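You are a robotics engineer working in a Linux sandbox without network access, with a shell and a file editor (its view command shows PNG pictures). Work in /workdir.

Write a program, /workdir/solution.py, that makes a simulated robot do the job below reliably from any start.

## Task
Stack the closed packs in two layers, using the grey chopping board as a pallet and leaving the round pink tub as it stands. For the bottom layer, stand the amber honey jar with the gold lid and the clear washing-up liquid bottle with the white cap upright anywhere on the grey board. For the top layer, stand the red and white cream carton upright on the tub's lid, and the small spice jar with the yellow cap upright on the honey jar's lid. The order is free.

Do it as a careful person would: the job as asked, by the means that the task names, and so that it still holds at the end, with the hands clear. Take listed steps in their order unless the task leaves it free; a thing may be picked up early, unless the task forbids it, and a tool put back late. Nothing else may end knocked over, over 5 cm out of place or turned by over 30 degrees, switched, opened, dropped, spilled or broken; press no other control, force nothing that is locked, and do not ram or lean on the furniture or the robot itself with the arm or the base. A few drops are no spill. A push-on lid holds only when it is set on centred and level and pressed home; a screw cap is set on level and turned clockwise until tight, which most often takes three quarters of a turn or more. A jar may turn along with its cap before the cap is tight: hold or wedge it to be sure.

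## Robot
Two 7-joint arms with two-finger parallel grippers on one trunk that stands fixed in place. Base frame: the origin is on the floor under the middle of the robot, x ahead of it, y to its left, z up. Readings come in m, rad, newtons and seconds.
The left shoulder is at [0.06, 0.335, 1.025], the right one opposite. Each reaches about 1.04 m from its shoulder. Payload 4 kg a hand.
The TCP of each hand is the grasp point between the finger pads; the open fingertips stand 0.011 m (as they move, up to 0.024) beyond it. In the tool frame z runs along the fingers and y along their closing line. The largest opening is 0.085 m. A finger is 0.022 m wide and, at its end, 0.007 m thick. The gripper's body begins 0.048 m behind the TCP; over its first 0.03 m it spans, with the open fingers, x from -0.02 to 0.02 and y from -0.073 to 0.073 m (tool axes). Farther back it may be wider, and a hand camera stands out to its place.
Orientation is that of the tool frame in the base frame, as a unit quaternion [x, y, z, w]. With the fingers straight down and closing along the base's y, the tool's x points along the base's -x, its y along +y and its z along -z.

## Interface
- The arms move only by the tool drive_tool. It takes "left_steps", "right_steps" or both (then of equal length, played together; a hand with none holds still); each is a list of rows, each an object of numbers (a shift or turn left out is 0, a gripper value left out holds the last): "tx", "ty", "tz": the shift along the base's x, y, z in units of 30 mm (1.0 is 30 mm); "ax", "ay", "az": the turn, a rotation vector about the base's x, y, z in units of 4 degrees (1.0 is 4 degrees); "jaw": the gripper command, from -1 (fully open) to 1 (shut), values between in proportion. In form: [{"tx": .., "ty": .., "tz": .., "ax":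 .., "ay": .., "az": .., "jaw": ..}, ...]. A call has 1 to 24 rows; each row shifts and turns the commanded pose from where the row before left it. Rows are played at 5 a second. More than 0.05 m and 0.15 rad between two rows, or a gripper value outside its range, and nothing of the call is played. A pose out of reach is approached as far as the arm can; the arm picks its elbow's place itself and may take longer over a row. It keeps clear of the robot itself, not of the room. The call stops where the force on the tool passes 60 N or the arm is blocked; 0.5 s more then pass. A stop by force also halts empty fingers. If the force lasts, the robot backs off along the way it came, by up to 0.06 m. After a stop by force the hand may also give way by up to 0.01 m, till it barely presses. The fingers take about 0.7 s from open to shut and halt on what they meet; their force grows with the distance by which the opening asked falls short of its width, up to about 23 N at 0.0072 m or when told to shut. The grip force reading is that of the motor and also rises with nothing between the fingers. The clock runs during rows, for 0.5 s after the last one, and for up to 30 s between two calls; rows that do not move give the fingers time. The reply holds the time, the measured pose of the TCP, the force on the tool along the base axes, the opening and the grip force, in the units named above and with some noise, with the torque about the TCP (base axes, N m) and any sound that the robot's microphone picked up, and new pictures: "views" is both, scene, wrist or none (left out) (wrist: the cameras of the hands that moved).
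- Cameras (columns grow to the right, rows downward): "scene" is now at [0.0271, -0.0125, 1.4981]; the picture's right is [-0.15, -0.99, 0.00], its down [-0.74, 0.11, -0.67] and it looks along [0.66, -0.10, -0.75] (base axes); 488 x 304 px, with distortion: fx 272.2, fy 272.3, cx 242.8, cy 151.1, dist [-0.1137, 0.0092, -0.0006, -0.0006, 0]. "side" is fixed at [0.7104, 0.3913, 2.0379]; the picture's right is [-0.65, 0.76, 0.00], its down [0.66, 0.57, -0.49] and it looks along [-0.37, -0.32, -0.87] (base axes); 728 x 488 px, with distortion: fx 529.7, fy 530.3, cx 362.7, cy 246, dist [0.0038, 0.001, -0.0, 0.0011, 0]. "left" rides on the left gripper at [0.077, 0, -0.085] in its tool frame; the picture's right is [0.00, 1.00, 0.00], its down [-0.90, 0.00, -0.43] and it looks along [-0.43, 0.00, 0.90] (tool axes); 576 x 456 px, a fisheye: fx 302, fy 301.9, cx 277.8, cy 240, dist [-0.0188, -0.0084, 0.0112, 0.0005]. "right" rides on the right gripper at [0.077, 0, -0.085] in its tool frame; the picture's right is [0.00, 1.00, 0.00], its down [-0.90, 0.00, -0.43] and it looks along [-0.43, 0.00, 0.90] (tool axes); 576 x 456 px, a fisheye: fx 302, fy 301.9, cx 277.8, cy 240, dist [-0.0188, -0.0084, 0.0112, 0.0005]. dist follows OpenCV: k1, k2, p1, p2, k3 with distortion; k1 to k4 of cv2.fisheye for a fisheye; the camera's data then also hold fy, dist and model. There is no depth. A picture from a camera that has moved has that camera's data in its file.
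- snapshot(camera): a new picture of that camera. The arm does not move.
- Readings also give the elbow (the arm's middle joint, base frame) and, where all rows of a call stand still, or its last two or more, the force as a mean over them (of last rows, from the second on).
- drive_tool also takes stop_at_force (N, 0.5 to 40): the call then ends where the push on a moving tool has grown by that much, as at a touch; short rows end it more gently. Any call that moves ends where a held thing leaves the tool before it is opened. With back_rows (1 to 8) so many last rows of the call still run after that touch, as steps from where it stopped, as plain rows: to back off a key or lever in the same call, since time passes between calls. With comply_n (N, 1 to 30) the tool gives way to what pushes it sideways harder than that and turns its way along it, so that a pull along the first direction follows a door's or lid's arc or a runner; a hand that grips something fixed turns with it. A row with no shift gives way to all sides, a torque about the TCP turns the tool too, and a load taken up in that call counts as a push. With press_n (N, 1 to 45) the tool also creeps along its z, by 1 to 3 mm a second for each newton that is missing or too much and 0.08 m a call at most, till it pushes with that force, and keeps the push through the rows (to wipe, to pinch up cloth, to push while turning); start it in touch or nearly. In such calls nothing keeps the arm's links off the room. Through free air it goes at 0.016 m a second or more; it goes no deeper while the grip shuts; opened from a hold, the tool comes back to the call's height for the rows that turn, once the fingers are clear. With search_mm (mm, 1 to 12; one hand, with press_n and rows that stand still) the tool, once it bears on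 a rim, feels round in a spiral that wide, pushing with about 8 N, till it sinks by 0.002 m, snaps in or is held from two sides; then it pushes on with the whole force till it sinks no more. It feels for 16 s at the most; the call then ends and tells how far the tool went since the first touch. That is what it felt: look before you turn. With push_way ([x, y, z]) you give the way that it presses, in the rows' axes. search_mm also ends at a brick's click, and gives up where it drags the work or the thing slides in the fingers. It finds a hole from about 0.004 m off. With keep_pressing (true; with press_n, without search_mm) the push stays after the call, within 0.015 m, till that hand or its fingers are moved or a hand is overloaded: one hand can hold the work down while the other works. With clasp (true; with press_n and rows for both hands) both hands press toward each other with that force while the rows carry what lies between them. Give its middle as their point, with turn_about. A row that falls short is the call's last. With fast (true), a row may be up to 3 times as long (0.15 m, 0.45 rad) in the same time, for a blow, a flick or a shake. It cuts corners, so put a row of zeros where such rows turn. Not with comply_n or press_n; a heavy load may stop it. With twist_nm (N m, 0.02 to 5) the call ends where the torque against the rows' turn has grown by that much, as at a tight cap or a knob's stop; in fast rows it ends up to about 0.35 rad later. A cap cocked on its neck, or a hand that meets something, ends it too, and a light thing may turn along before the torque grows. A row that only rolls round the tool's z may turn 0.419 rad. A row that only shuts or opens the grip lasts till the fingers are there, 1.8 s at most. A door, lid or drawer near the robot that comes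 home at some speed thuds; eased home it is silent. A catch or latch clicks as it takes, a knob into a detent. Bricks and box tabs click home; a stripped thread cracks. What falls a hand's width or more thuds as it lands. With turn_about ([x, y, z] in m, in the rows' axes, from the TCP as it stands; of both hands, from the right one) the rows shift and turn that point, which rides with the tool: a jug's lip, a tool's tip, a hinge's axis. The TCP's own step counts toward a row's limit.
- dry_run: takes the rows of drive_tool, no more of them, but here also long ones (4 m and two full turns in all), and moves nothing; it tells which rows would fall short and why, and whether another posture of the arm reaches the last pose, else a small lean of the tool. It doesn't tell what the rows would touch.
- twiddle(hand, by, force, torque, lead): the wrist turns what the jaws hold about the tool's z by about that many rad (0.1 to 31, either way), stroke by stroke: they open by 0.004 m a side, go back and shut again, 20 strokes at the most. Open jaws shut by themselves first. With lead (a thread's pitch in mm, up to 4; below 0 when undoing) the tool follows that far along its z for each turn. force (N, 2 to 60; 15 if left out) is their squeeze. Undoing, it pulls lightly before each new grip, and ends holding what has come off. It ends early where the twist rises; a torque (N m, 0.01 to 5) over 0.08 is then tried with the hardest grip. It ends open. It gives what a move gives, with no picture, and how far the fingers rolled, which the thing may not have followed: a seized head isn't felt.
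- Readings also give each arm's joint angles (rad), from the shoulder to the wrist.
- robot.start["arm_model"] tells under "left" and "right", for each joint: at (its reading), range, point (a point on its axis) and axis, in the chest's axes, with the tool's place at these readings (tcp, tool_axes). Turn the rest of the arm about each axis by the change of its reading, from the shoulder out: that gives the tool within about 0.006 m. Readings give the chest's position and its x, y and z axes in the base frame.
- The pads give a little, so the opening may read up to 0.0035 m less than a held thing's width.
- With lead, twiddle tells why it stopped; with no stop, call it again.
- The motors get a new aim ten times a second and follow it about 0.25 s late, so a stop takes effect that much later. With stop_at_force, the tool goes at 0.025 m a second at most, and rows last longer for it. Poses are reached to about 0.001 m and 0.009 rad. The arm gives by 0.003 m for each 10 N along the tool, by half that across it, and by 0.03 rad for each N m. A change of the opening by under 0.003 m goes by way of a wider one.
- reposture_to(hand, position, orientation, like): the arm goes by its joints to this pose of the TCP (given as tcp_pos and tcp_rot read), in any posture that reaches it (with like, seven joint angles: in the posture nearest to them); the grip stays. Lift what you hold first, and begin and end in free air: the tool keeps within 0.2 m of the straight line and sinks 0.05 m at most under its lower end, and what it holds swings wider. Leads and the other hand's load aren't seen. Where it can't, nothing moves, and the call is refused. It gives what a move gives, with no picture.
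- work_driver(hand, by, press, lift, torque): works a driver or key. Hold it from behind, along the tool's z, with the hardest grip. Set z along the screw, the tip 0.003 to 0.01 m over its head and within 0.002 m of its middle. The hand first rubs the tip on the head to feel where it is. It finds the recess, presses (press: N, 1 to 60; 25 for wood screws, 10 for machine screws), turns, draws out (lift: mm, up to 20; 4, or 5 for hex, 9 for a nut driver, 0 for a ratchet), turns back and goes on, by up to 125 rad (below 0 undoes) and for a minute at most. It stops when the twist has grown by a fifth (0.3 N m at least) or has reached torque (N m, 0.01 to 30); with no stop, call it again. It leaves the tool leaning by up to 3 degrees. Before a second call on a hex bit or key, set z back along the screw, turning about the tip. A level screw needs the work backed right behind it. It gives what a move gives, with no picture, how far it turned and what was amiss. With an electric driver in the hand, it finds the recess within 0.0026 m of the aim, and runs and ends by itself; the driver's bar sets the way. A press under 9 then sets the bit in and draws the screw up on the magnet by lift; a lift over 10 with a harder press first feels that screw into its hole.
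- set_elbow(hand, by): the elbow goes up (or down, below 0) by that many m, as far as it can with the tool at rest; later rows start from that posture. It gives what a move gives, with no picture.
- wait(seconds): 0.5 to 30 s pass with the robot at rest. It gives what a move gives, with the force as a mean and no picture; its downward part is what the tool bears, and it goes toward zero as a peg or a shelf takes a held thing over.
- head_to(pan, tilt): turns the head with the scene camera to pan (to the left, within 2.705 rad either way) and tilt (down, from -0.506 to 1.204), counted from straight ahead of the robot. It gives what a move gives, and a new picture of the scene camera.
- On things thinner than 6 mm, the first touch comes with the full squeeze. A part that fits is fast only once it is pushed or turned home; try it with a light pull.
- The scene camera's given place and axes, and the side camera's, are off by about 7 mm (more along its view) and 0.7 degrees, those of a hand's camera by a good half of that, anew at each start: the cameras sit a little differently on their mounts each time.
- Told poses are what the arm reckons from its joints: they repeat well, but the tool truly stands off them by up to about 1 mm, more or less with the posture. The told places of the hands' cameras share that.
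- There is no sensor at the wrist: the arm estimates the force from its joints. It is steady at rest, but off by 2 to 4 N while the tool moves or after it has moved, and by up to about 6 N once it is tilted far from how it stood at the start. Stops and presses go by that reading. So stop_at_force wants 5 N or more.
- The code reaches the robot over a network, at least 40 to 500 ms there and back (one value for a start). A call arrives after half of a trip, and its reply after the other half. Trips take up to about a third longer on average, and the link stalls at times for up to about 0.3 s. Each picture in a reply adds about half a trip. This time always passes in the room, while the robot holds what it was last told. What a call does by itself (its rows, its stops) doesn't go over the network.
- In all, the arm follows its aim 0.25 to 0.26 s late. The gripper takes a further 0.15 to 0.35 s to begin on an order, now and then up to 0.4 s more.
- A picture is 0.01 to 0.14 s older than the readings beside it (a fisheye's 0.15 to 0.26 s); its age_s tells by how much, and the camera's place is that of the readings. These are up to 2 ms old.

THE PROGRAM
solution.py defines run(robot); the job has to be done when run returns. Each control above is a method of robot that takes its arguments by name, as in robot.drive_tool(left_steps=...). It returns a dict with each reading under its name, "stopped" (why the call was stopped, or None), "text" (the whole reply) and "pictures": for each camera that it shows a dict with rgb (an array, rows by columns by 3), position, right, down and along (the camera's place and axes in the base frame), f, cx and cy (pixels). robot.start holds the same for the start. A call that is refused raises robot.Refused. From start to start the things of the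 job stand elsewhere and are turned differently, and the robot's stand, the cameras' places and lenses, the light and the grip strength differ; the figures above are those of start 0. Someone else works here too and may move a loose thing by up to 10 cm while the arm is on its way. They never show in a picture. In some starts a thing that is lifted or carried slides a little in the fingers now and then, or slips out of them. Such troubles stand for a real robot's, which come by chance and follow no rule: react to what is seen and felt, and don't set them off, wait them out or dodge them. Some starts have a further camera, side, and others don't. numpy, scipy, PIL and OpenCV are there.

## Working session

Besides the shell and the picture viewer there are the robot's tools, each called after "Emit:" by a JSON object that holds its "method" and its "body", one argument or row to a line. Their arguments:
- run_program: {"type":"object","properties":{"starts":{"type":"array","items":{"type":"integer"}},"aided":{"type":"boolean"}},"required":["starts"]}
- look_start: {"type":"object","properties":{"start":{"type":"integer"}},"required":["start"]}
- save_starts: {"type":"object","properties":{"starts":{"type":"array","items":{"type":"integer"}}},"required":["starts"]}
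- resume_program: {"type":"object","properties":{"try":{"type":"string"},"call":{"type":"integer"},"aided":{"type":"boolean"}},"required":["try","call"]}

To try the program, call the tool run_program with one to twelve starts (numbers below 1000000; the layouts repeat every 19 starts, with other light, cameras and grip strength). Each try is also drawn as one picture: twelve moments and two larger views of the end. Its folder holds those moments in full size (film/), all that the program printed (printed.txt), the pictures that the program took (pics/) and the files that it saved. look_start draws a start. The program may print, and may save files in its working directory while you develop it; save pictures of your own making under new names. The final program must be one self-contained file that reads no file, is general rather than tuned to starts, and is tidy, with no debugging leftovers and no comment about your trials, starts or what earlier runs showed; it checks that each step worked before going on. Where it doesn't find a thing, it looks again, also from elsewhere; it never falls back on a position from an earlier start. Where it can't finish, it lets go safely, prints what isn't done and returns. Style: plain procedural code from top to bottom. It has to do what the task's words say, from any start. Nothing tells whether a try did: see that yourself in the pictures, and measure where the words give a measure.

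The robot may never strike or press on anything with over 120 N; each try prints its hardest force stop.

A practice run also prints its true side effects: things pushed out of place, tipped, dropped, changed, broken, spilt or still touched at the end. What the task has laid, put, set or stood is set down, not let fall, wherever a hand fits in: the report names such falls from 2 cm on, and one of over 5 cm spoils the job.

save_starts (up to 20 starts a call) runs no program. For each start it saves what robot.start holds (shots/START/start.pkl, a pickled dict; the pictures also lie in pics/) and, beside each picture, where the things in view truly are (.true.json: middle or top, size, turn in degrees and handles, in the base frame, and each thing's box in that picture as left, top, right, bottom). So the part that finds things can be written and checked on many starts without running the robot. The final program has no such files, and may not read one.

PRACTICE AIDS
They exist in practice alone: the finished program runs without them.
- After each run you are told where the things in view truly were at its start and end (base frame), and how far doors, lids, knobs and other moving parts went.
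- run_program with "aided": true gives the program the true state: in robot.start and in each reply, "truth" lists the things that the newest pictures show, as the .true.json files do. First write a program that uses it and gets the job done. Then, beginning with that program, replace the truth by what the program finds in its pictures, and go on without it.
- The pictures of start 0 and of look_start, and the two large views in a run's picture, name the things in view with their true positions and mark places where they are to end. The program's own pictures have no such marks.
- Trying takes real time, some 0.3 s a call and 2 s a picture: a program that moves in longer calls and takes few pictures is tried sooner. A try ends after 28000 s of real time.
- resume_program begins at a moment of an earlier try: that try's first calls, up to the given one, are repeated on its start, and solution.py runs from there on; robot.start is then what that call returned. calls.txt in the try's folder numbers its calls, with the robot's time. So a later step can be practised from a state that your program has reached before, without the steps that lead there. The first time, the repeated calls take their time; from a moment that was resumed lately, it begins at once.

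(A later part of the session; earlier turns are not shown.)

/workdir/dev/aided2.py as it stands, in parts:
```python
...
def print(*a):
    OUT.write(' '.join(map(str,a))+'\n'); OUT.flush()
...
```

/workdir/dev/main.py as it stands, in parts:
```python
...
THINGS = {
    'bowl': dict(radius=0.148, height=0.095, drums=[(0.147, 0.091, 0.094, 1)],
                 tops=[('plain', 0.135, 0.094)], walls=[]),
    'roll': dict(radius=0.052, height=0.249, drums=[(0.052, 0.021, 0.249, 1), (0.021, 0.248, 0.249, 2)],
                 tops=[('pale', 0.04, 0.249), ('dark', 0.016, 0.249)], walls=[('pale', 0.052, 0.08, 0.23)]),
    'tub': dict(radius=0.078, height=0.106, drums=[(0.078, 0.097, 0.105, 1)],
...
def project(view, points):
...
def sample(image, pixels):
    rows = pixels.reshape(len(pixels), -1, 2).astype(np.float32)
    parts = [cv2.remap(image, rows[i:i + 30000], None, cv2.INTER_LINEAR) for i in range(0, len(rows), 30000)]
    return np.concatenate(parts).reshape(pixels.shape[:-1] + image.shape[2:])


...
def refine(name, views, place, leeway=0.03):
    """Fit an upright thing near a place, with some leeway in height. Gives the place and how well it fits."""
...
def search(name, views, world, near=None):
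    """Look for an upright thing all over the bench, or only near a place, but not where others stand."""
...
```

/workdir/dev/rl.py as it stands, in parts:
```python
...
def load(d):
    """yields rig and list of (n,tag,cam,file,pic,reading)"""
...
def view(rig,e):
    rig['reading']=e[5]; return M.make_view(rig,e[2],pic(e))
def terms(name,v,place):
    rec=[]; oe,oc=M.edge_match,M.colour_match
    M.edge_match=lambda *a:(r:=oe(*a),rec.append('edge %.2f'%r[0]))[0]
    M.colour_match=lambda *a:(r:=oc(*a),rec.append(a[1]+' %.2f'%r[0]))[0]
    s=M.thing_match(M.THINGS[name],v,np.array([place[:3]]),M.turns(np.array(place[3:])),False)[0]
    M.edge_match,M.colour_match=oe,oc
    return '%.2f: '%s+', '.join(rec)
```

```bash
cd /workdir && sed -n 8,60p runs/009_start43/out.txt | cut -c1-230; echo ......; tail -42 runs/009_start46/out.txt | cut -c1-230
```

```text
 18   40.2 refine   find_all carton ([590 -118 907 -170] 0.45)
 18   40.2 refine   find_all bottle ([891 79 900 0] 0.54)
 18   40.2 refine   find_all honey ([588 -223 905 0] 0.52)
 18   40.2 refine   find_all spice ([600 342 899 0] 0.57)
 18   40.2 find_board ([668 117 908 2] 0.65)
 18   40.2 survey {clutter=((bowl [812 -130 900 0]) (bowl [1008 -347 903 0]) (roll [801 326 898 0]) (roll [875 641 898 0])) tub=[671 170 908 0] carton=[590 -118 907 -170] bottle=[891 79 900 0] honey=[588 -223 905 0] spice=[600 342
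 18   40.2 next_plan {name=bottle hand=left pitch=22 first=-17.09 last=-23.53 cost=0.40}
 22   54.0 refine   approach bottle ([891 79 900 0] 0.69)
 24   56.3 refine   approach bottle ([889 79 906 0] 0.43)
 26   59.8 refine   approach bottle ([890 79 906 0] 0.43)
 28   63.1 refine   approach bottle ([891 79 900 0] 0.62)
 28   63.1 approach True
 30   65.4 refine   grasp bottle ([891 80 900 0] 0.66)
 30   65.4 find_held 0.71
 30   65.4 grasp {name=bottle hand=left held=True seen=True firm=True heading=-16.66 pitch=22.01 top=[71 -0 -27] foot=[-130 -0 54] first=(22.01 [71 -0 -27] [-130 -0 54])}0.0611
 31   68.6 move !SHORT [1 -2 22][0.291, 0.773, -0.002, 1.234, 0.038, -0.084, -0.04]
 32   68.6 find_held 0.63
 32   68.6 check_hold bottle [898 75 900 -295] rel [2 0 -187] pitch 21.9 !LOOSE w 0.0299 F [0.8, 0.3, 16.6]
 33   71.7    stop lower stopped in row 9 (left hand): the force on the tool changed by as much as was asked; the commanded p
 35   73.8 refine   regrip bottle ([893 77 900 -295] 0.82)
 38   79.5 refine   grasp bottle ([893 77 900 -295] 0.59)
 38   79.5 find_held 0.64
 38   79.5 grasp {name=bottle hand=left held=True seen=True firm=True heading=-16.87 pitch=22.19 top=[75 -0 -32] foot=[-125 0 50] first=(22.19 [75 -0 -32] [-125 0 50])}0.0611
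 38   79.5 regrip !REGRIP bottle [893 77 900 -294] True
 40   81.5 find_held 0.64
 40   81.5 check_hold bottle [893 77 924 -294] rel [-1 -0 -134] pitch 22.2  w 0.0611 F [0.0, 1.0, 0.1]
 42   84.7 find_held 0.65
 42   84.7 check_hold bottle [844 73 925 -325] rel [-1 -0 -134] pitch 22.2  w 0.0611 F [0.2, 0.3, -0.1]
 44   87.9 find_held 0.67
 44   87.9 check_hold bottle [796 70 924 -363] rel [-1 -0 -134] pitch 22.1  w 0.0611 F [-0.1, 2.5, 0.6]
 46   91.1 find_held 0.71
 46   91.1 check_hold bottle [754 59 923 -381] rel [-1 -0 -134] pitch 22.2  w 0.0611 F [0.0, 2.5, 0.1]
 48   94.2 find_held 0.63
 48   94.2 check_hold bottle [719 48 919 -413] rel [-1 -0 -140] pitch 23.2  w 0.0611 F [1.4, 1.5, -0.8]
 48   94.2 carry [718 49 908]
 50   99.2    stop lower stopped in row 12 (left hand): the force on the tool changed by as much as was asked; the commanded 
 51   99.2 find_held 0.74
 51   99.2 check_hold bottle [719 47 908 -418] rel [-2 -0 -141] pitch 23.6  w 0.0608 F [-0.3, 0.4, 3.2]
 51   99.2 set_down True
 58  113.0 refine   find_all bowl ([811 -130 901 0] 0.61)
 58  113.0 refine   find_all bowl ([1003 -348 898 0] 0.36)
 58  113.0 refine   find_all roll ([796 325 896 0] 0.37)
 58  113.0 refine   find_all roll ([871 640 894 0] 0.33)
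 58  113.0 refine   find_all tub ([669 170 908 0] 0.61)
 58  113.0 refine   find_all carton ([590 -119 907 -159] 0.42)
 58  113.0 refine   find_all bottle ([716 49 908 -418] 0.54)
 58  113.0 refine   find_all honey ([588 -223 905 0] 0.49)
 58  113.0 refine   find_all spice ([598 341 899 0] 0.50)
 58  113.0 find_board ([663 116 908 2] 0.50)
 58  113.0 survey {clutter=((bowl [811 -130 901 0]) (bowl [1003 -348 898 0]) (roll [796 325 896 0]) (roll [871 640 894 0])) tub=[669 170 908 0] carton=[590 -119 907 -159] bottle=[716 49 908 -418] honey=[588 -223 905 0] spice=[598 
 58  113.0 next_plan {name=carton hand=left pitch=35 first=-9.10 last=-15.19 cost=2.91}
 62  126.1 refine   approach carton ([588 -121 907 -155] 0.77)
 64  128.4 refine   approach carton ([586 -120 912 -154] 0.61)
......
140  267.9 refine   grasp spice ([554 317 899 0] 0.74)
140  267.9 find_held 0.80
140  267.9 grasp {name=spice hand=left held=True seen=True firm=True heading=-2.48 pitch=49.86 top=[27 0 -31] foot=[-39 -0 48] first=(49.86 [27 0 -31] [-39 -0 48])}0.0423
142  270.3 find_held 0.87
142  270.3 check_hold spice [554 317 924 -40] rel [1 0 -62] pitch 50.0  w 0.0423 F [1.0, -1.3, -2.8]
144  273.5 find_held 0.84
144  273.5 check_hold spice [546 269 924 -122] rel [1 0 -62] pitch 50.0  w 0.0423 F [2.3, 0.9, 0.1]
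146  277.2 find_held 0.91
146  277.2 check_hold spice [541 223 925 -199] rel [1 0 -62] pitch 50.0  w 0.0423 F [2.0, 1.0, -2.2]
148  280.6 find_held 0.79
148  280.6 check_hold spice [535 187 923 -267] rel [1 0 -62] pitch 51.3  w 0.042 F [1.2, 1.1, -2.2]
150  284.6 find_held 0.88
150  284.6 check_hold spice [535 188 1030 -255] rel [1 0 -62] pitch 51.2  w 0.042 F [1.6, 0.6, -1.6]
152  287.8 find_held 0.85
152  287.8 check_hold spice [532 141 1030 -335] rel [1 0 -62] pitch 52.9  w 0.0417 F [1.5, 1.8, -1.8]
154  291.4 find_held 0.93
154  291.4 check_hold spice [541 94 1029 -418] rel [1 0 -62] pitch 53.0  w 0.0417 F [0.9, 1.5, -0.8]
156  294.7 find_held 0.90
156  294.7 check_hold spice [551 48 1030 -499] rel [1 0 -62] pitch 53.0  w 0.0417 F [1.1, -0.3, -1.7]
158  297.6 find_held 0.90
158  297.6 check_hold spice [550 48 1040 -498] rel [1 0 -62] pitch 53.0  w 0.0417 F [1.7, 0.9, -1.5]
160  301.0 find_held 0.95
160  301.0 check_hold spice [560 2 1040 -574] rel [1 0 -62] pitch 53.0  w 0.0417 F [1.4, 0.7, -1.3]
162  304.1 find_held 0.92
162  304.1 check_hold spice [565 -21 1040 -617] rel [1 0 -62] pitch 53.0  w 0.0417 F [1.8, 0.8, -1.6]
162  304.1 carry [565 -18 1024]
164  310.4    stop lower stopped in row 12 (left hand): the force on the tool changed by as much as was asked; the commanded 
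165  310.4 find_held 0.87
165  310.4 check_hold spice [566 -19 1024 -617] rel [1 0 -62] pitch 52.9  w 0.0417 F [1.9, 0.6, 2.1]
165  310.4 set_down True
172  322.1 refine   find_all bowl ([762 -181 899 0] 0.56)
172  322.1 refine   find_all bowl ([959 -401 897 0] 0.44)
172  322.1 refine   find_all roll ([749 276 897 0] 0.45)
172  322.1 refine   find_all roll ([822 590 898 0] 0.46)
172  322.1 refine   find_all tub ([620 118 908 0] 0.41)
172  322.1 refine   find_all carton ([619 121 1014 652] 0.39)
172  322.1 refine   find_all bottle ([668 -4 908 -504] 0.54)
172  322.1 refine   find_all honey ([565 -25 908 569] 0.16)
172  322.1 refine   find_all spice ([561 -17 1024 -617] 0.48)
172  322.1 find_board ([617 68 908 5] 0.45)
172  322.1 survey {clutter=((bowl [762 -181 899 0]) (bowl [959 -401 897 0]) (roll [749 276 897 0]) (roll [822 590 898 0])) tub=[620 118 908 0] carton=[619 121 1014 652] bottle=[668 -4 908 -504] spice=[561 -17 1024 -617] honey=[565
172  322.1 next_plan None
```

```bash
cd /workdir && grep -n -E "find_all|survey" runs/009_start35/out.txt | cut -c1-260
```

```text
3: 18   39.0 refine   find_all bowl ([815 -181 899 0] 0.64)
4: 18   39.0 refine   find_all bowl ([1011 -398 901 0] 0.45)
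5: 18   39.0 refine   find_all roll ([801 277 897 0] 0.41)
6: 18   39.0 refine   find_all roll ([874 592 898 0] 0.35)
7: 18   39.0 refine   find_all tub ([672 121 905 0] 0.70)
8: 18   39.0 refine   find_all carton ([589 -190 904 621] 0.30)
9: 18   39.0 refine   find_all bottle ([842 25 900 0] 0.61)
10: 18   39.0 refine   find_all honey ([593 -348 904 0] 0.55)
11: 18   39.0 refine   find_all spice ([579 337 899 0] 0.43)
13: 18   39.0 survey {clutter=((bowl [815 -181 899 0]) (bowl [1011 -398 901 0]) (roll [801 277 897 0]) (roll [874 592 898 0])) tub=[672 121 908 0] carton=[589 -190 904 621] bottle=[842 25 900 0] honey=[593 -348 904 0] spice=[579 337 899 0] board=[670 68 908 0]
36: 48   98.7 refine   find_all bowl ([814 -180 900 0] 0.71)
37: 48   98.7 refine   find_all bowl ([1010 -396 903 0] 0.44)
38: 48   98.7 refine   find_all roll ([803 277 898 0] 0.41)
39: 48   98.7 refine   find_all roll ([876 593 899 0] 0.36)
40: 48   98.7 refine   find_all tub ([672 120 908 0] 0.73)
41: 48   98.7 refine   find_all carton ([589 -190 904 613] 0.29)
42: 48   98.7 refine   find_all bottle ([721 -3 908 -385] 0.57)
43: 48   98.7 refine   find_all honey ([593 -347 904 0] 0.54)
44: 48   98.7 refine   find_all spice ([581 336 899 0] 0.42)
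45: 48   98.7 refine   find_all carton ([589 -190 906 619] 0.30)
47: 48   98.7 find_all !MISSING ['carton']
48: 53  107.5 refine   find_all bowl ([1089 276 904 0] 0.37)
49: 53  107.5 refine   find_all bowl ([544 -196 905 0] 0.17)
50: 53  107.5 refine   find_all roll ([637 -31 908 0] 0.07)
51: 53  107.5 refine   find_all roll ([637 -31 908 0] 0.07)
52: 53  107.5 refine   find_all carton ([587 -189 904 643] 0.42)
53: 55  114.4 survey {clutter=((bowl [814 -180 900 0]) (bowl [1010 -396 903 0]) (roll [803 277 898 0]) (roll [876 593 899 0]) (bowl [1089 276 904 0])) tub=[672 120 908 0] bottle=[721 -3 908 -385] honey=[593 -347 904 0] spice=[581 336 899 0] board=[670 67 908 2
90: 99  178.4 refine   find_all bowl ([813 -180 898 0] 0.65)
91: 99  178.4 refine   find_all bowl ([1009 -396 901 0] 0.45)
92: 99  178.4 refine   find_all roll ([800 277 899 0] 0.42)
93: 99  178.4 refine   find_all roll ([875 593 898 0] 0.37)
94: 99  178.4 refine   find_all tub ([671 121 908 0] 0.64)
95: 99  178.4 refine   find_all carton ([674 120 1014 -316] 0.29)
96: 99  178.4 refine   find_all bottle ([720 -3 908 -385] 0.55)
97: 99  178.4 refine   find_all honey ([593 -348 904 0] 0.56)
98: 99  178.4 refine   find_all spice ([579 337 899 0] 0.44)
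99: 99  178.4 refine   find_all carton ([675 120 1012 -318] 0.31)
101: 99  178.4 survey {clutter=((bowl [813 -180 898 0]) (bowl [1009 -396 901 0]) (roll [800 277 899 0]) (roll [875 593 898 0])) tub=[671 121 908 0] bottle=[720 -3 908 -385] honey=[593 -348 904 0] spice=[579 337 899 0] carton=[675 120 1012 -318] board=[668 67 9
134:139  234.9 refine   find_all bowl ([814 -179 899 0] 0.63)
135:139  234.9 refine   find_all bowl ([1012 -398 901 0] 0.43)
136:139  234.9 refine   find_all roll ([801 277 898 0] 0.32)
137:139  234.9 refine   find_all roll ([876 593 898 0] 0.30)
138:139  234.9 refine   find_all tub ([671 121 908 0] 0.60)
139:139  234.9 refine   find_all carton ([672 122 1012 -339] 0.21)
140:139  234.9 refine   find_all bottle ([721 -3 908 -385] 0.52)
141:139  234.9 refine   find_all honey ([619 -20 908 515] 0.55)
142:139  234.9 refine   find_all spice ([580 337 899 0] 0.27)
143:139  234.9 refine   find_all carton ([675 120 1012 -328] 0.23)
144:139  234.9 refine   find_all spice ([581 337 897 0] 0.27)
146:139  234.9 find_all !MISSING ['carton', 'spice']
147:144  244.8 refine   find_all bowl ([1088 278 901 0] 0.31)
148:144  244.8 refine   find_all bowl ([547 -206 899 0] 0.19)
149:144  244.8 refine   find_all roll ([579 -347 907 0] 0.13)
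150:144  244.8 refine   find_all roll ([579 -347 907 0] 0.13)
151:144  244.8 refine   find_all carton ([674 119 1012 -316] 0.48)
152:144  244.8 refine   find_all spice ([579 336 899 0] 0.58)
153:146  252.3 survey {clutter=((bowl [814 -179 899 0]) (bowl [1012 -398 901 0]) (roll [801 277 898 0]) (roll [876 593 898 0]) (bowl [1088 278 901 0])) tub=[671 121 908 0] bottle=[721 -3 908 -385] honey=[619 -20 908 515] board=[669 68 908 6] carton=[674 119 10
190:190  314.4 refine   find_all bowl ([813 -180 900 0] 0.65)
191:190  314.4 refine   find_all bowl ([1009 -396 903 0] 0.45)
192:190  314.4 refine   find_all roll ([799 277 899 0] 0.39)
193:190  314.4 refine   find_all roll ([876 594 898 0] 0.36)
194:190  314.4 refine   find_all tub ([671 121 908 0] 0.51)
195:190  314.4 refine   find_all carton ([675 120 1012 -321] 0.33)
196:190  314.4 refine   find_all bottle ([720 -2 908 -385] 0.56)
197:190  314.4 refine   find_all honey ([617 -16 908 515] 0.17)
198:190  314.4 refine   find_all spice ([620 -23 1024 -572] 0.35)
200:190  314.4 survey {clutter=((bowl [813 -180 900 0]) (bowl [1009 -396 903 0]) (roll [799 277 899 0]) (roll [876 594 898 0])) tub=[671 121 908 0] carton=[675 120 1012 -321] bottle=[720 -2 908 -385] spice=[620 -23 1024 -572] honey=[619 -25 908 515] board=[668
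```

```bash
cd /workdir && python - <<'E'
import pickle
st,log=pickle.load(open('runs/009_start43/log.pkl','rb'))
for n,tag,k,r in log:
    if 29<=n<=34:
        print(n,tag,k,r['stopped'])
        print('\n'.join(l for l in r['text'].split('\n') if not l.startswith(('right','chest','head')))[:900])
E
cat dev/show.py; ls runs/009_start43/pics | head -40
```

```text
29 grasp drive_tool None
time_s: 65.4
left_tcp_pos: [0.89, 0.0797, 1.0406]
left_tcp_rot: [0.82, -0.12, 0.553, 0.081]
left_ft_force: [-1.9, 2.3, 4.3]
left_mean force: [-1.22, 2.03, 4.27]
left_wrist_torque: [0.25, 0.34, 0.05]
left_gripper_width: 0.0611
left_gripper_force: 34.5
left_joint angles: [0.3, 0.817, 0.016, 1.271, 0.031, -0.133, -0.042]
left_elbow: [0.3551, 0.244, 1.313]
left joints allow a turn about the tool's z of: [6.109, -6.109]
30 grasp snapshot None
taken
31 carry drive_tool None
time_s: 68.6
left_tcp_pos: [0.8914, 0.0777, 1.0867]
left_tcp_rot: [0.811, -0.119, 0.566, 0.085]
left_ft_force: [0.8, 0.3, 16.6]
left_mean force: [0.23, 0.62, 11.69]
left_wrist_torque: [-0.04, 0.04, -0.08]
left_gripper_width: 0.0299
left_gripper_force: 34.6
left_joint angles: [0.291, 0.773, -0.002, 1.234, 0.038, -0.084, -0.04]
left_elbow: [0.343, 0.2509, 1.326]
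left joints allow a turn about the tool's z of: [6.109, -6.109]
32 carry snapshot None
taken
33 lower drive_tool stopped in row 9 (left hand): the force on the tool changed by as much as was asked; the commanded pose now lies on the row's line, as far along as the tool got
time_s: 71.7
left_tcp_pos: [0.8921, 0.0777, 1.0872]
left_tcp_rot: [0.808, -0.12, 0.571, 0.085]
left_ft_force: [-0.1, 0.7, 3.3]
left_wrist_torque: [0.12, 0.25, -0.07]
left_gripper_width: 0.0296
left_gripper_force: 34.8
left_joint angles: [0.295, 0.773, 0.005, 1.241, 0.037, -0.103, -0.038]
left_elbow: [0.343, 0.2499, 1.3262]
left joints allow a turn about the tool's z of: [6.109, -6.109]
stopped in row 9 (left hand): the force on the tool changed by as much as was asked; the commanded pose now lies on the row's line, as far along as the tool got
34 regrip drive_tool None
time_s: 73.8
left_tcp_pos: [0.892, 0.0779, 1.0864]
left_tcp_rot: [0.808, -0.119, 0.571, 0.086]
left_ft_force: [-0.7, 1.0, 2.9]
left_mean force: [-0.39, 0.98, 3.62]
left_wrist_torque: [-0.01, 0.34, -0.09]
left_gripper_width: 0.0775
left_gripper_force: 0.0
left_joint angles: [0.291, 0.775, 0.0, 1.243, 0.038, -0.105, -0.038]
left_elbow: [0.3429, 0.251, 1.3262]
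left joints allow a turn about the tool's z of: [6.109, -6.109]
import sys,cv2,glob
from common import grid
d=sys.argv[1]; ims=[]
sc=float(sys.argv[2]); n=int(sys.argv[3])
for k in sys.argv[4:]:
    for f in sorted(glob.glob(f'/workdir/runs/{d}/pics/{k}*.png')):
        im=cv2.resize(cv2.imread(f),None,fx=sc,fy=sc,interpolation=cv2.INTER_AREA); cv2.putText(im,f.split('/')[-1],(5,15),0,.5,(0,0,255),1); ims.append(im)
cv2.imwrite('/tmp/a.png',grid(ims,n))
000_left.json
000_left.png
000_right.json
000_right.png
000_scene.json
000_scene.png
000_side.json
000_side.png
008_left.json
008_left.png
009_right.json
009_right.png
015_left.json
015_left.png
016_right.json
016_right.png
017_scene.json
017_scene.png
021_scene.json
021_scene.png
022_left.json
022_left.png
023_right.json
023_right.png
028_left.json
028_left.png
030_left.json
030_left.png
033_left.json
033_left.png
035_left.json
035_left.png
038_left.json
038_left.png
040_left.json
040_left.png
044_left.json
044_left.png
048_left.json
048_left.png
```

```bash
cd /workdir && ls runs/009_start46 && cat dev/acc.py && ls runs | tr '\n' ' '; du -sh runs; df -h . | tail -1
```

```text
calls.txt
film
film.png
log.pkl
mounts.pkl
out.txt
pics
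printed.txt
solution.py
# first-survey errors against the layout's truth
import sys,glob,re,numpy as np,common
N={'bottle':'bottle of washing-up liquid','carton':'single cream carton','honey':'jar of honey','spice':'spice jar','tub':'tub of beetroot dip','board':'grey chopping board'}
for d in sorted(glob.glob(f'/workdir/runs/{sys.argv[1]}_*')):
    s=int(d.split('start')[-1]); T=common.truth(s%19); txt=open(d+'/out.txt').read()
    l=re.search(r' survey .*',txt).group(0); o=[]
    for n in N:
        t=[t for t in T if t['name']==N[n]]; m=re.search(n+r'=\[(-?\d+) (-?\d+)',l)
        if t and m: o.append('%s %d,%d'%(n[:3],*(np.array(m.groups(),float)-1000*np.array(t[0].get('centre',t[0].get('top'))[:2])).round()))
    print(s,*o,*re.findall(r'fit_mount (.*)',txt),''.join(h[0]+p for h,p in re.findall(r'next_plan .*hand=(\w+) pitch=(\d+)',txt)))
002_start0 003_start1 003_start2 003_start3 003_start4 003_start5 003_start6 004_start10 004_start11 004_start12 004_start13 004_start14 004_start15 004_start16 004_start17 004_start18 004_start7 004_start8 004_start9 005_start20 005_start21 006_start20 006_start22 006_start23 006_start24 006_start25 006_start26 007_start23 007_start27 007_start28 007_start29 007_start30 007_start31 007_start32 007_start33 008_start27 008_start29 008_start30 008_start32 008_start33 008_start34 009_start35 009_start36 009_start37 009_start38 009_start39 009_start40 009_start41 009_start42 009_start43 009_start44 009_start45 009_start46 2.5G	runs
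/dev/vda        252G  4.1G   78G   6% /
```

```bash
cd /workdir && cat > dev/tilt.py <<'E'
# estimated tilt at set-down against where the next survey found the pack
import sys,glob,re,numpy as np
for pre in sys.argv[1:]:
  for d in sorted(glob.glob(f'/workdir/runs/{pre}_*')):
    L=open(d+'/out.txt').read().split('\n')
    for i,l in enumerate(L):
        m=re.search(r'grasp .*name=(\w+).*first=\(([\d.]+)',l)
        if m: name,p0=m.group(1),float(m.group(2))
        m=re.search(r'check_hold (\w+) \[(-?\d+) (-?\d+) (\d+) (-?\d+)\] rel \[(\S+) (\S+) (\S+)\] pitch ([\d.]+)',l)
        if m: last=m
        if 'set_down True' in l:
            s=next(x for x in L[i:] if ' survey ' in x)
            q=re.search(name+r'=\[(-?\d+) (-?\d+)',s)
            e=np.array(q.groups(),float)-[float(last.group(2)),float(last.group(3))]
            h=float(last.group(5))/1000
            dp=float(last.group(9))-p0
            if abs(dp)>0.8 or np.hypot(*e)>3.5: print(d[-11:],name,'dpitch %.1f'%dp,'relz',last.group(8),'err ahead %.1f side %.1f'%(e@[np.cos(h),np.sin(h)],e@[-np.sin(h),np.cos(h)]))
E
python dev/tilt.py 008 009
```

```text
008_start27 carton dpitch 2.3 relz -102 err ahead 0.9 side -2.0
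008_start27 spice dpitch 2.4 relz -62 err ahead -1.6 side -1.2
008_start29 bottle dpitch -0.1 relz -135 err ahead 0.1 side 3.6
008_start29 honey dpitch 2.2 relz -79 err ahead -3.1 side 0.5
008_start29 carton dpitch 1.8 relz -101 err ahead 0.0 side 0.0
008_start30 spice dpitch 1.2 relz -62 err ahead -1.4 side 0.2
008_start32 bottle dpitch 0.9 relz -145 err ahead -2.3 side -2.1
008_start32 carton dpitch 1.1 relz -105 err ahead 0.4 side -0.9
008_start32 honey dpitch 3.4 relz -80 err ahead -1.4 side -0.3
008_start33 bottle dpitch 1.1 relz -139 err ahead -0.9 side -0.5
009_start36 honey dpitch 0.3 relz -78 err ahead -3.3 side -1.5
009_start39 spice dpitch 2.2 relz -63 err ahead -2.7 side 0.8
009_start42 honey dpitch 3.9 relz -81 err ahead 0.8 side -0.6
009_start42 spice dpitch 1.0 relz -63 err ahead -0.8 side -0.6
009_start43 bottle dpitch 1.4 relz -141 err ahead -3.6 side 0.6
009_start43 carton dpitch 1.1 relz -106 err ahead 1.9 side 0.5
009_start46 spice dpitch 3.0 relz -62 err ahead -5.2 side -1.3
```

```bash
cd /workdir && cat > dev/slips.py <<'E'
import sys,glob,re,numpy as np
low=high=0
for pre in sys.argv[1:]:
  for d in sorted(glob.glob(f'/workdir/runs/{pre}_*')):
    L=open(d+'/out.txt').read().split('\n')
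    for i,l in enumerate(L):
        m=re.search(r'^\s*\d+\s+([\d.]+) grasp ',l)
        if m: t0=float(m.group(1)); prev=None; k=0
        m=re.search(r'^\s*\d+\s+([\d.]+) check_hold (\w+) \[(-?\d+) (-?\d+) (\d+) (-?\d+)\] rel \[(\S+) (\S+) (\S+)\]',l)
        if m:
            z=float(m.group(9)); k+=1
            if prev is None: prev={'bottle':-135,'carton':-100,'honey':-75,'spice':-62}[m.group(2)]
            if int(m.group(5))>960: high+=1
            else: low+=1
            if z-prev<-3: print(d[-11:],m.group(2),'leg',k,'t %.1f'%(float(m.group(1))-t0),'slid',z-prev,'foot z',m.group(5))
            prev=z
print(low,high)
E
python dev/slips.py 005 006 007 008 009
```

```text
005_start20 carton leg 1 t 2.0 slid -4.0 foot z 922
005_start20 carton leg 4 t 12.9 slid -5.0 foot z 919
005_start20 carton leg 5 t 16.6 slid -4.0 foot z 920
005_start20 carton leg 7 t 24.1 slid -8.0 foot z 916
006_start24 bottle leg 1 t 1.9 slid -6.0 foot z 923
006_start26 carton leg 3 t 7.8 slid -4.0 foot z 1010
007_start27 carton leg 1 t 2.8 slid -6.0 foot z 1012
007_start27 spice leg 2 t 4.7 slid -28.0 foot z 897
007_start29 carton leg 3 t 6.5 slid -14.0 foot z 913
007_start29 carton leg 4 t 8.7 slid -4.0 foot z 919
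007_start30 honey leg 2 t 5.8 slid -28.0 foot z 898
007_start30 honey leg 6 t 17.8 slid -6.0 foot z 918
007_start31 carton leg 6 t 17.9 slid -8.0 foot z 1021
007_start32 carton leg 3 t 7.2 slid -23.0 foot z 904
007_start32 carton leg 3 t 7.8 slid -23.0 foot z 903
007_start32 carton leg 1 t 1.9 slid -4.0 foot z 924
007_start32 carton leg 3 t 6.8 slid -23.0 foot z 905
007_start33 bottle leg 1 t 2.5 slid -26.0 foot z 899
007_start33 bottle leg 2 t 5.2 slid -26.0 foot z 899
008_start27 spice leg 2 t 4.8 slid -26.0 foot z 899
008_start32 bottle leg 1 t 2.1 slid -7.0 foot z 922
008_start32 bottle leg 4 t 10.7 slid -4.0 foot z 922
008_start32 carton leg 3 t 6.9 slid -5.0 foot z 919
008_start32 spice leg 1 t 2.5 slid -26.0 foot z 900
008_start33 carton leg 2 t 4.9 slid -17.0 foot z 910
009_start40 honey leg 3 t 8.0 slid -18.0 foot z 908
009_start40 spice leg 1 t 2.8 slid -24.0 foot z 901
009_start42 honey leg 7 t 19.2 slid -5.0 foot z 920
009_start43 bottle leg 1 t 3.2 slid -52.0 foot z 900
009_start43 bottle leg 5 t 14.7 slid -6.0 foot z 919
009_start43 carton leg 1 t 1.8 slid -4.0 foot z 924
1056 582
```

```bash
cd /workdir && python - <<'E'
import glob,re,numpy as np
for d in sorted(glob.glob('runs/00[6-9]_*')):
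    for l in open(d+'/out.txt'):
        if ' survey ' in l:
            t=re.search(r'tub=\[(-?\d+) (-?\d+)',l)
            if not t: continue
            t=np.array(t.groups(),int)
            c=[(n,np.array([int(x),int(y)])-t) for n,x,y in re.findall(r'\((bowl|roll) \[(-?\d+) (-?\d+)',l)]
            exp=[(143,-300),(338,-520),(129,156),(204,471)]
            odd=[(n,p.tolist()) for n,p in c if min(np.hypot(*(p-e)) for e in exp)>15]
            miss=[e for e in exp[::2] if min(np.hypot(*(p-e)) for n,p in c)>15]
            if odd or miss: print(d,l[:10],odd,miss)
E
```

```text
runs/006_start20  46   94.8 [('bowl', [355, -524])] []
runs/006_start20  88  163.9 [('bowl', [352, -527])] []
runs/006_start20 128  227.4 [('bowl', [352, -526])] []
runs/007_start28  18   50.8 [('bowl', [354, -528])] []
runs/007_start28 158  273.8 [('bowl', [355, -525])] []
runs/007_start29  18   39.2 [('bowl', [357, -530])] []
runs/007_start29  48   93.6 [('bowl', [357, -533])] []
runs/007_start29 111  198.2 [('bowl', [158, -307]), ('bowl', [360, -533])] [(143, -300)]
runs/007_start29 120  215.6 [('bowl', [157, -308]), ('bowl', [359, -534])] [(143, -300)]
runs/007_start29 129  233.2 [('bowl', [157, -307]), ('bowl', [359, -534])] [(143, -300)]
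runs/007_start29 190  327.8 [('bowl', [169, -318]), ('bowl', [360, -547])] [(143, -300)]
runs/007_start29 250  457.6 [('bowl', [162, -277]), ('bowl', [352, -526]), ('bowl', [432, 170])] [(143, -300)]
runs/007_start33  18   50.0 [('bowl', [368, -554])] []
runs/007_start33  54  112.3 [('bowl', [365, -553])] []
runs/007_start33  92  170.8 [('bowl', [363, -553])] []
runs/007_start33 126  223.9 [('bowl', [362, -552])] []
runs/007_start33 168  286.0 [('bowl', [366, -554])] []
runs/009_start35  55  114.4 [('bowl', [417, 156])] []
runs/009_start35 146  252.3 [('bowl', [417, 157])] []
runs/009_start40  90  177.0 [('bowl', [348, -535])] []
```

```bash
cd /workdir/dev && cat rl.py; ls ../runs/009_start35/pics | grep png | tr '\n' ' '; for d in ../runs/00[6-9]_*; do echo -n "$d "; grep -E "find_all (tub|carton|bottle|honey|spice)" $d/out.txt | head -5 | awk '{printf "%s %s ", $5, $NF}'; grep -m1 find_board $d/out.txt | awk '{print $NF}'; done
```

```text
import pickle,glob,cv2,numpy as np,os
import main as M
class R: pass
def load(d):
    """yields rig and list of (n,tag,cam,file,pic,reading)"""
    d='/workdir/runs/'+d; start,L=pickle.load(open(d+'/log.pkl','rb'))
    files=[f for f in sorted(glob.glob(d+'/pics/*.png'),key=lambda f:int(f.split('/')[-1].split('_')[0])) if '/000_' not in f]
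    out=[]; last=start; i=0
    for n,tag,k,r in L:
        if 'time_s' in r and 'left_tcp_pos' in r: last=r
        for c,p in r['pictures'].items():
            if i>=len(files): break
            assert files[i].endswith(c+'.png'),(files[i],c)
            out.append((n,tag,c,files[i],p,last)); i+=1
    rb=R(); rb.start=start; rig=dict(robot=rb,mounts={})
    if os.path.exists(d+'/mounts.pkl'): rig['mounts']=pickle.load(open(d+'/mounts.pkl','rb'))
    else:
        for h in M.SIDE: rig['mounts'][h]=M.fit_mount(rig,h,[pic(e) for e in out if e[1]=='calibrate' and e[2]==h] or [pic(e) for e in out if e[2]==h][:2])[0]
        pickle.dump(rig['mounts'],open(d+'/mounts.pkl','wb'))
    return rig,out
def pic(e): return dict(e[4],rgb=cv2.imread(e[3])[...,::-1].copy())
def view(rig,e):
    rig['reading']=e[5]; return M.make_view(rig,e[2],pic(e))
def terms(name,v,place):
    rec=[]; oe,oc=M.edge_match,M.colour_match
    M.edge_match=lambda *a:(r:=oe(*a),rec.append('edge %.2f'%r[0]))[0]
    M.colour_match=lambda *a:(r:=oc(*a),rec.append(a[1]+' %.2f'%r[0]))[0]
    s=M.thing_match(M.THINGS[name],v,np.array([place[:3]]),M.turns(np.array(place[3:])),False)[0]
    M.edge_match,M.colour_match=oe,oc
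    return '%.2f: '%s+', '.join(rec)
000_left.png 000_right.png 000_scene.png 000_side.png 008_left.png 009_right.png 015_left.png 016_right.png 017_scene.png 021_scene.png 022_left.png 023_right.png 028_left.png 030_left.png 033_left.png 035_left.png 038_left.png 040_left.png 043_left.png 045_left.png 048_left.png 052_left.png 059_scene.png 060_left.png 061_right.png 065_scene.png 066_left.png 067_right.png 075_left.png 077_left.png 079_left.png 082_left.png 084_left.png 086_left.png 089_left.png 091_left.png 093_left.png 096_left.png 098_left.png 100_left.png 102_left.png 105_left.png 107_left.png 109_left.png 113_left.png 119_scene.png 120_left.png 121_right.png 125_right.png 128_right.png 130_right.png 132_right.png 134_right.png 137_right.png 139_right.png 141_right.png 143_right.png 145_right.png 148_right.png 150_right.png 152_right.png 154_right.png 158_right.png 163_scene.png 164_left.png 165_right.png 168_scene.png 169_left.png 170_right.png 176_left.png 179_left.png 181_left.png 183_left.png 185_left.png 187_left.png 190_left.png 192_left.png 194_left.png 196_left.png 198_left.png 200_left.png 203_left.png 205_left.png 207_left.png 209_left.png 212_left.png 218_scene.png 219_left.png 220_right.png ../runs/006_start20 tub 0.77) carton 0.49) bottle 0.52) honey 0.58) spice 0.55) 0.63)
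../runs/006_start22 tub 0.69) carton 0.59) bottle 0.63) honey 0.49) spice 0.61) 0.64)
../runs/006_start23 tub 0.58) carton 0.50) bottle 0.51) honey 0.44) spice 0.47) 0.56)
../runs/006_start24 tub 0.64) carton 0.45) bottle 0.46) honey 0.54) spice 0.52) 0.62)
../runs/006_start25 tub 0.67) carton 0.47) bottle 0.57) honey 0.47) spice 0.52) 0.51)
../runs/006_start26 tub 0.72) carton 0.51) bottle 0.62) honey 0.44) spice 0.67) 0.64)
../runs/007_start23 tub 0.63) carton 0.59) bottle 0.54) honey 0.47) spice 0.48) 0.56)
../runs/007_start27 tub 0.51) carton 0.50) bottle 0.54) honey 0.41) spice 0.48) 0.56)
../runs/007_start28 tub 0.52) carton 0.47) bottle 0.63) honey 0.49) spice 0.41) 0.55)
../runs/007_start29 tub 0.61) carton 0.48) bottle 0.50) honey 0.42) spice 0.46) 0.39)
../runs/007_start30 tub 0.66) carton 0.44) bottle 0.49) honey 0.42) spice 0.49) 0.52)
../runs/007_start31 tub 0.73) carton 0.48) bottle 0.71) honey 0.47) spice 0.54) 0.63)
../runs/007_start32 tub 0.59) carton 0.47) bottle 0.56) honey 0.44) spice 0.54) 0.64)
../runs/007_start33 tub 0.64) carton 0.41) bottle 0.56) honey 0.47) spice 0.61) 0.50)
../runs/008_start27 tub 0.67) carton 0.52) bottle 0.60) honey 0.43) spice 0.59) 0.64)
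../runs/008_start29 tub 0.61) carton 0.49) bottle 0.69) honey 0.44) spice 0.56) 0.64)
../runs/008_start30 tub 0.74) carton 0.51) bottle 0.66) honey 0.48) spice 0.61) 0.62)
../runs/008_start32 tub 0.72) carton 0.49) bottle 0.59) honey 0.46) spice 0.54) 0.64)
../runs/008_start33 tub 0.70) carton 0.44) bottle 0.63) honey 0.52) spice 0.57) 0.56)
../runs/008_start34 tub 0.67) carton 0.50) bottle 0.56) honey 0.43) spice 0.45) 0.63)
../runs/009_start35 tub 0.70) carton 0.30) bottle 0.61) honey 0.55) spice 0.43) 0.61)
../runs/009_start36 tub 0.62) carton 0.47) bottle 0.54) honey 0.46) spice 0.59) 0.59)
../runs/009_start37 tub 0.68) carton 0.45) bottle 0.60) honey 0.39) spice 0.55) 0.67)
../runs/009_start38 tub 0.66) carton 0.50) bottle 0.59) honey 0.40) spice 0.52) 0.54)
../runs/009_start39 tub 0.66) carton 0.45) bottle 0.51) honey 0.51) spice 0.59) 0.63)
../runs/009_start40 tub 0.71) carton 0.52) bottle 0.55) honey 0.50) spice 0.52) 0.64)
../runs/009_start41 tub 0.75) carton 0.55) bottle 0.62) honey 0.51) spice 0.54) 0.63)
../runs/009_start42 tub 0.68) carton 0.57) bottle 0.67) honey 0.49) spice 0.60) 0.63)
../runs/009_start43 tub 0.73) carton 0.45) bottle 0.54) honey 0.52) spice 0.57) 0.65)
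../runs/009_start44 tub 0.71) carton 0.50) bottle 0.61) honey 0.49) spice 0.53) 0.57)
../runs/009_start45 tub 0.69) carton 0.50) bottle 0.51) honey 0.43) spice 0.51) 0.60)
../runs/009_start46 tub 0.62) carton 0.50) bottle 0.61) honey 0.45) spice 0.55) 0.59)
```

```bash
cd /workdir/dev && export OMP_NUM_THREADS=1 OPENBLAS_NUM_THREADS=1; python - <<'E'
import rl,numpy as np,main as M,cv2
rig,P=rl.load('009_start35')
for e in P:
    f=e[3].split('/')[-1]
    if f[:3] in('022','023','164','165'):
        v=rl.view(rig,e)
        for n,p in (('carton',[.587,-.190,.906,.63] if f[0]=='0' else [.672,.12,1.014,-.33]),('spice',[.579,.336,.899,0])):
            q,fit=M.refine(n,[v],np.array(p),0.003)
            print(f,n,rl.terms(n,v,q))
E
python show.py 009_start35 1 2 022 023 164 165
```

```text
022_left.png carton 0.27: edge 0.32, yellow 0.78, red 0.78
022_left.png spice 0.62: edge 0.54, yellow 0.98, yellow 1.00, dark 0.94
023_right.png carton 0.39: edge 0.59, yellow 0.53, red 1.00
023_right.png spice 0.25: edge 0.41, yellow 0.51, yellow 1.00, dark 0.89
164_left.png carton 0.26: edge 0.35, yellow 0.68, red 0.83
164_left.png spice 0.35: edge 0.55, yellow 0.56, yellow 1.00, dark 0.88
165_right.png carton 0.19: edge 0.37, yellow 0.53, red 0.71
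165_right.png spice 0.23: edge 0.39, yellow 0.50, yellow 1.00, dark 0.85
```

View /tmp/a.png

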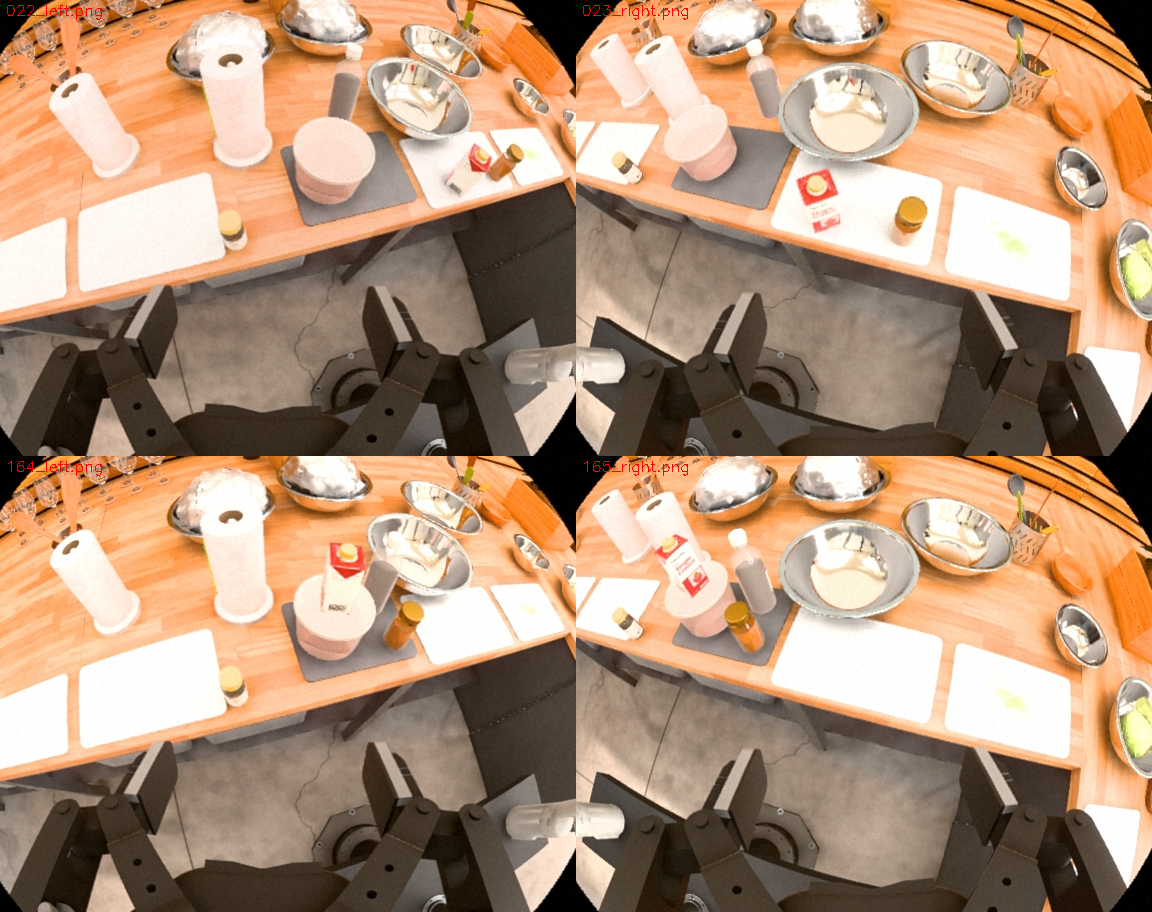

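```bash
cd /workdir/dev && export OMP_NUM_THREADS=1 OPENBLAS_NUM_THREADS=1; cat > t20.py <<'E'
import rl,numpy as np,main as M,cv2,glob,re,sys
for d in sorted(glob.glob('../runs/00[89]_*')):
  rig,P=rl.load(d.split('/')[-1])
  l=re.search(r' survey .*',open(d+'/out.txt').read()).group(0)
  W={n:np.array(v.split(),float)/1000 for n,v in re.findall(r'(\w+)=\[([-\d ]+)\]',l)}
  o=[]
  for e in [e for e in P if e[1]=='survey' and e[2]!='scene'][:2]:
    v=rl.view(rig,e); rgb=v['rgb']
    image = cv2.GaussianBlur(rgb.astype(np.float32), (0, 0), 0.8)
    high, low = image.max(2), image.min(2)
    neutral = image[(high > 70) & (high < 245) & (low > 0.75 * high)]
    g=np.median(neutral / neutral.mean(1, keepdims=True), 0); image/=g
    hsv = cv2.cvtColor(image / 255, cv2.COLOR_RGB2HSV); hue, sat, val = cv2.split(hsv)
    m=(hue > 15) & (hue < 37) & (sat > 0.3) & (val > 0.45)
    s='wood %.1f unclipped %.1f clip %2.0f%% |'%(np.median(hue[m]),np.median(hue[m&(high<248)]),100*(high[m]>=248).mean())
    for n in ('carton','spice','honey'):
        c,r,h=M.THINGS[n]['tops'][0]; a=np.arange(12)*np.pi/6
        px=M.project(v,(W[n][:3]+np.stack([r*np.cos(a),r*np.sin(a),h+0*a],1))[None])
        s+=' %s %.0f/%.2f'%(n[0],*np.median(M.sample(hsv,px)[0],0)[:2])
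    o.append(s)
  print(d[-2:],'   '.join(o))
E
python t20.py
```

```text
27 wood 27.1 unclipped 27.1 clip  0% | c 43/0.32 s 44/0.37 h 41/0.46   wood 28.2 unclipped 28.2 clip 43% | c 50/0.29 s 47/0.27 h 41/0.58
29 wood 27.2 unclipped 27.2 clip  0% | c 40/0.46 s 44/0.37 h 40/0.49   wood 28.8 unclipped 28.6 clip 55% | c 56/0.29 s 52/0.27 h 42/0.59
30 wood 27.1 unclipped 27.3 clip 38% | c 49/0.26 s 48/0.31 h 40/0.39   wood 27.3 unclipped 27.7 clip 39% | c 46/0.31 s 50/0.27 h 41/0.69
32 wood 32.2 unclipped 28.8 clip 65% | c 63/0.27 s 66/0.29 h 47/0.41   wood 26.3 unclipped 26.3 clip  0% | c 43/0.35 s 43/0.31 h 40/0.74
33 wood 28.8 unclipped 28.8 clip  0% | c 45/0.36 s 45/0.43 h 42/0.58   wood 28.8 unclipped 28.8 clip  0% | c 45/0.38 s 47/0.34 h 43/0.84
34 wood 28.1 unclipped 28.3 clip 66% | c 51/0.35 s 55/0.25 h 46/0.37   wood 26.8 unclipped 26.8 clip 28% | c 46/0.26 s 52/0.20 h 39/0.54
35 wood 26.8 unclipped 28.5 clip 58% | c 50/0.23 s 47/0.23 h 42/0.43   wood 28.9 unclipped 30.1 clip 58% | c 60/0.17 s 59/0.16 h 43/0.66
36 wood 26.3 unclipped 26.3 clip  0% | c 42/0.27 s 44/0.29 h 40/0.45   wood 26.5 unclipped 26.8 clip 11% | c 46/0.26 s 46/0.26 h 41/0.67
37 wood 30.1 unclipped 29.7 clip 57% | c 55/0.33 s 61/0.31 h 44/0.42   wood 32.1 unclipped 30.7 clip 44% | c 78/0.29 s 80/0.26 h 44/0.66
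38 wood 27.5 unclipped 27.5 clip  8% | c 45/0.29 s 46/0.33 h 42/0.37   wood 28.4 unclipped 28.7 clip 63% | c 48/0.29 s 48/0.28 h 40/0.49
39 wood 27.0 unclipped 27.0 clip  0% | c 42/0.35 s 42/0.38 h 36/0.62   wood 29.7 unclipped 28.8 clip 63% | c 55/0.29 s 58/0.25 h 41/0.82
40 wood 32.2 unclipped 29.4 clip 63% | c 61/0.33 s 74/0.27 h 43/0.50   wood 26.6 unclipped 26.6 clip  0% | c 44/0.31 s 44/0.29 h 40/0.71
41 wood 27.1 unclipped 28.0 clip 54% | c 49/0.30 s 48/0.27 h 40/0.52   wood 26.9 unclipped 26.9 clip  0% | c 44/0.29 s 45/0.26 h 41/0.75
42 wood 27.4 unclipped 27.6 clip 21% | c 46/0.29 s 45/0.35 h 40/0.45   wood 26.8 unclipped 26.8 clip  2% | c 43/0.32 s 43/0.32 h 40/0.63
43 wood 31.2 unclipped 28.8 clip 59% | c 57/0.36 s 62/0.38 h 41/0.58   wood 31.5 unclipped 29.2 clip 59% | c 63/0.35 s 65/0.30 h 41/0.82
44 wood 27.9 unclipped 28.4 clip 22% | c 52/0.26 s 52/0.24 h 43/0.43   wood 26.8 unclipped 27.1 clip 10% | c 47/0.27 s 49/0.24 h 42/0.70
45 wood 26.4 unclipped 26.4 clip  2% | c 41/0.36 s 43/0.33 h 40/0.45   wood 25.9 unclipped 25.9 clip  0% | c 42/0.31 s 43/0.24 h 39/0.61
46 wood 28.6 unclipped 28.6 clip 12% | c 48/0.37 s 45/0.47 h 43/0.44   wood 28.7 unclipped 28.7 clip  8% | c 46/0.46 s 45/0.42 h 42/0.71
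```

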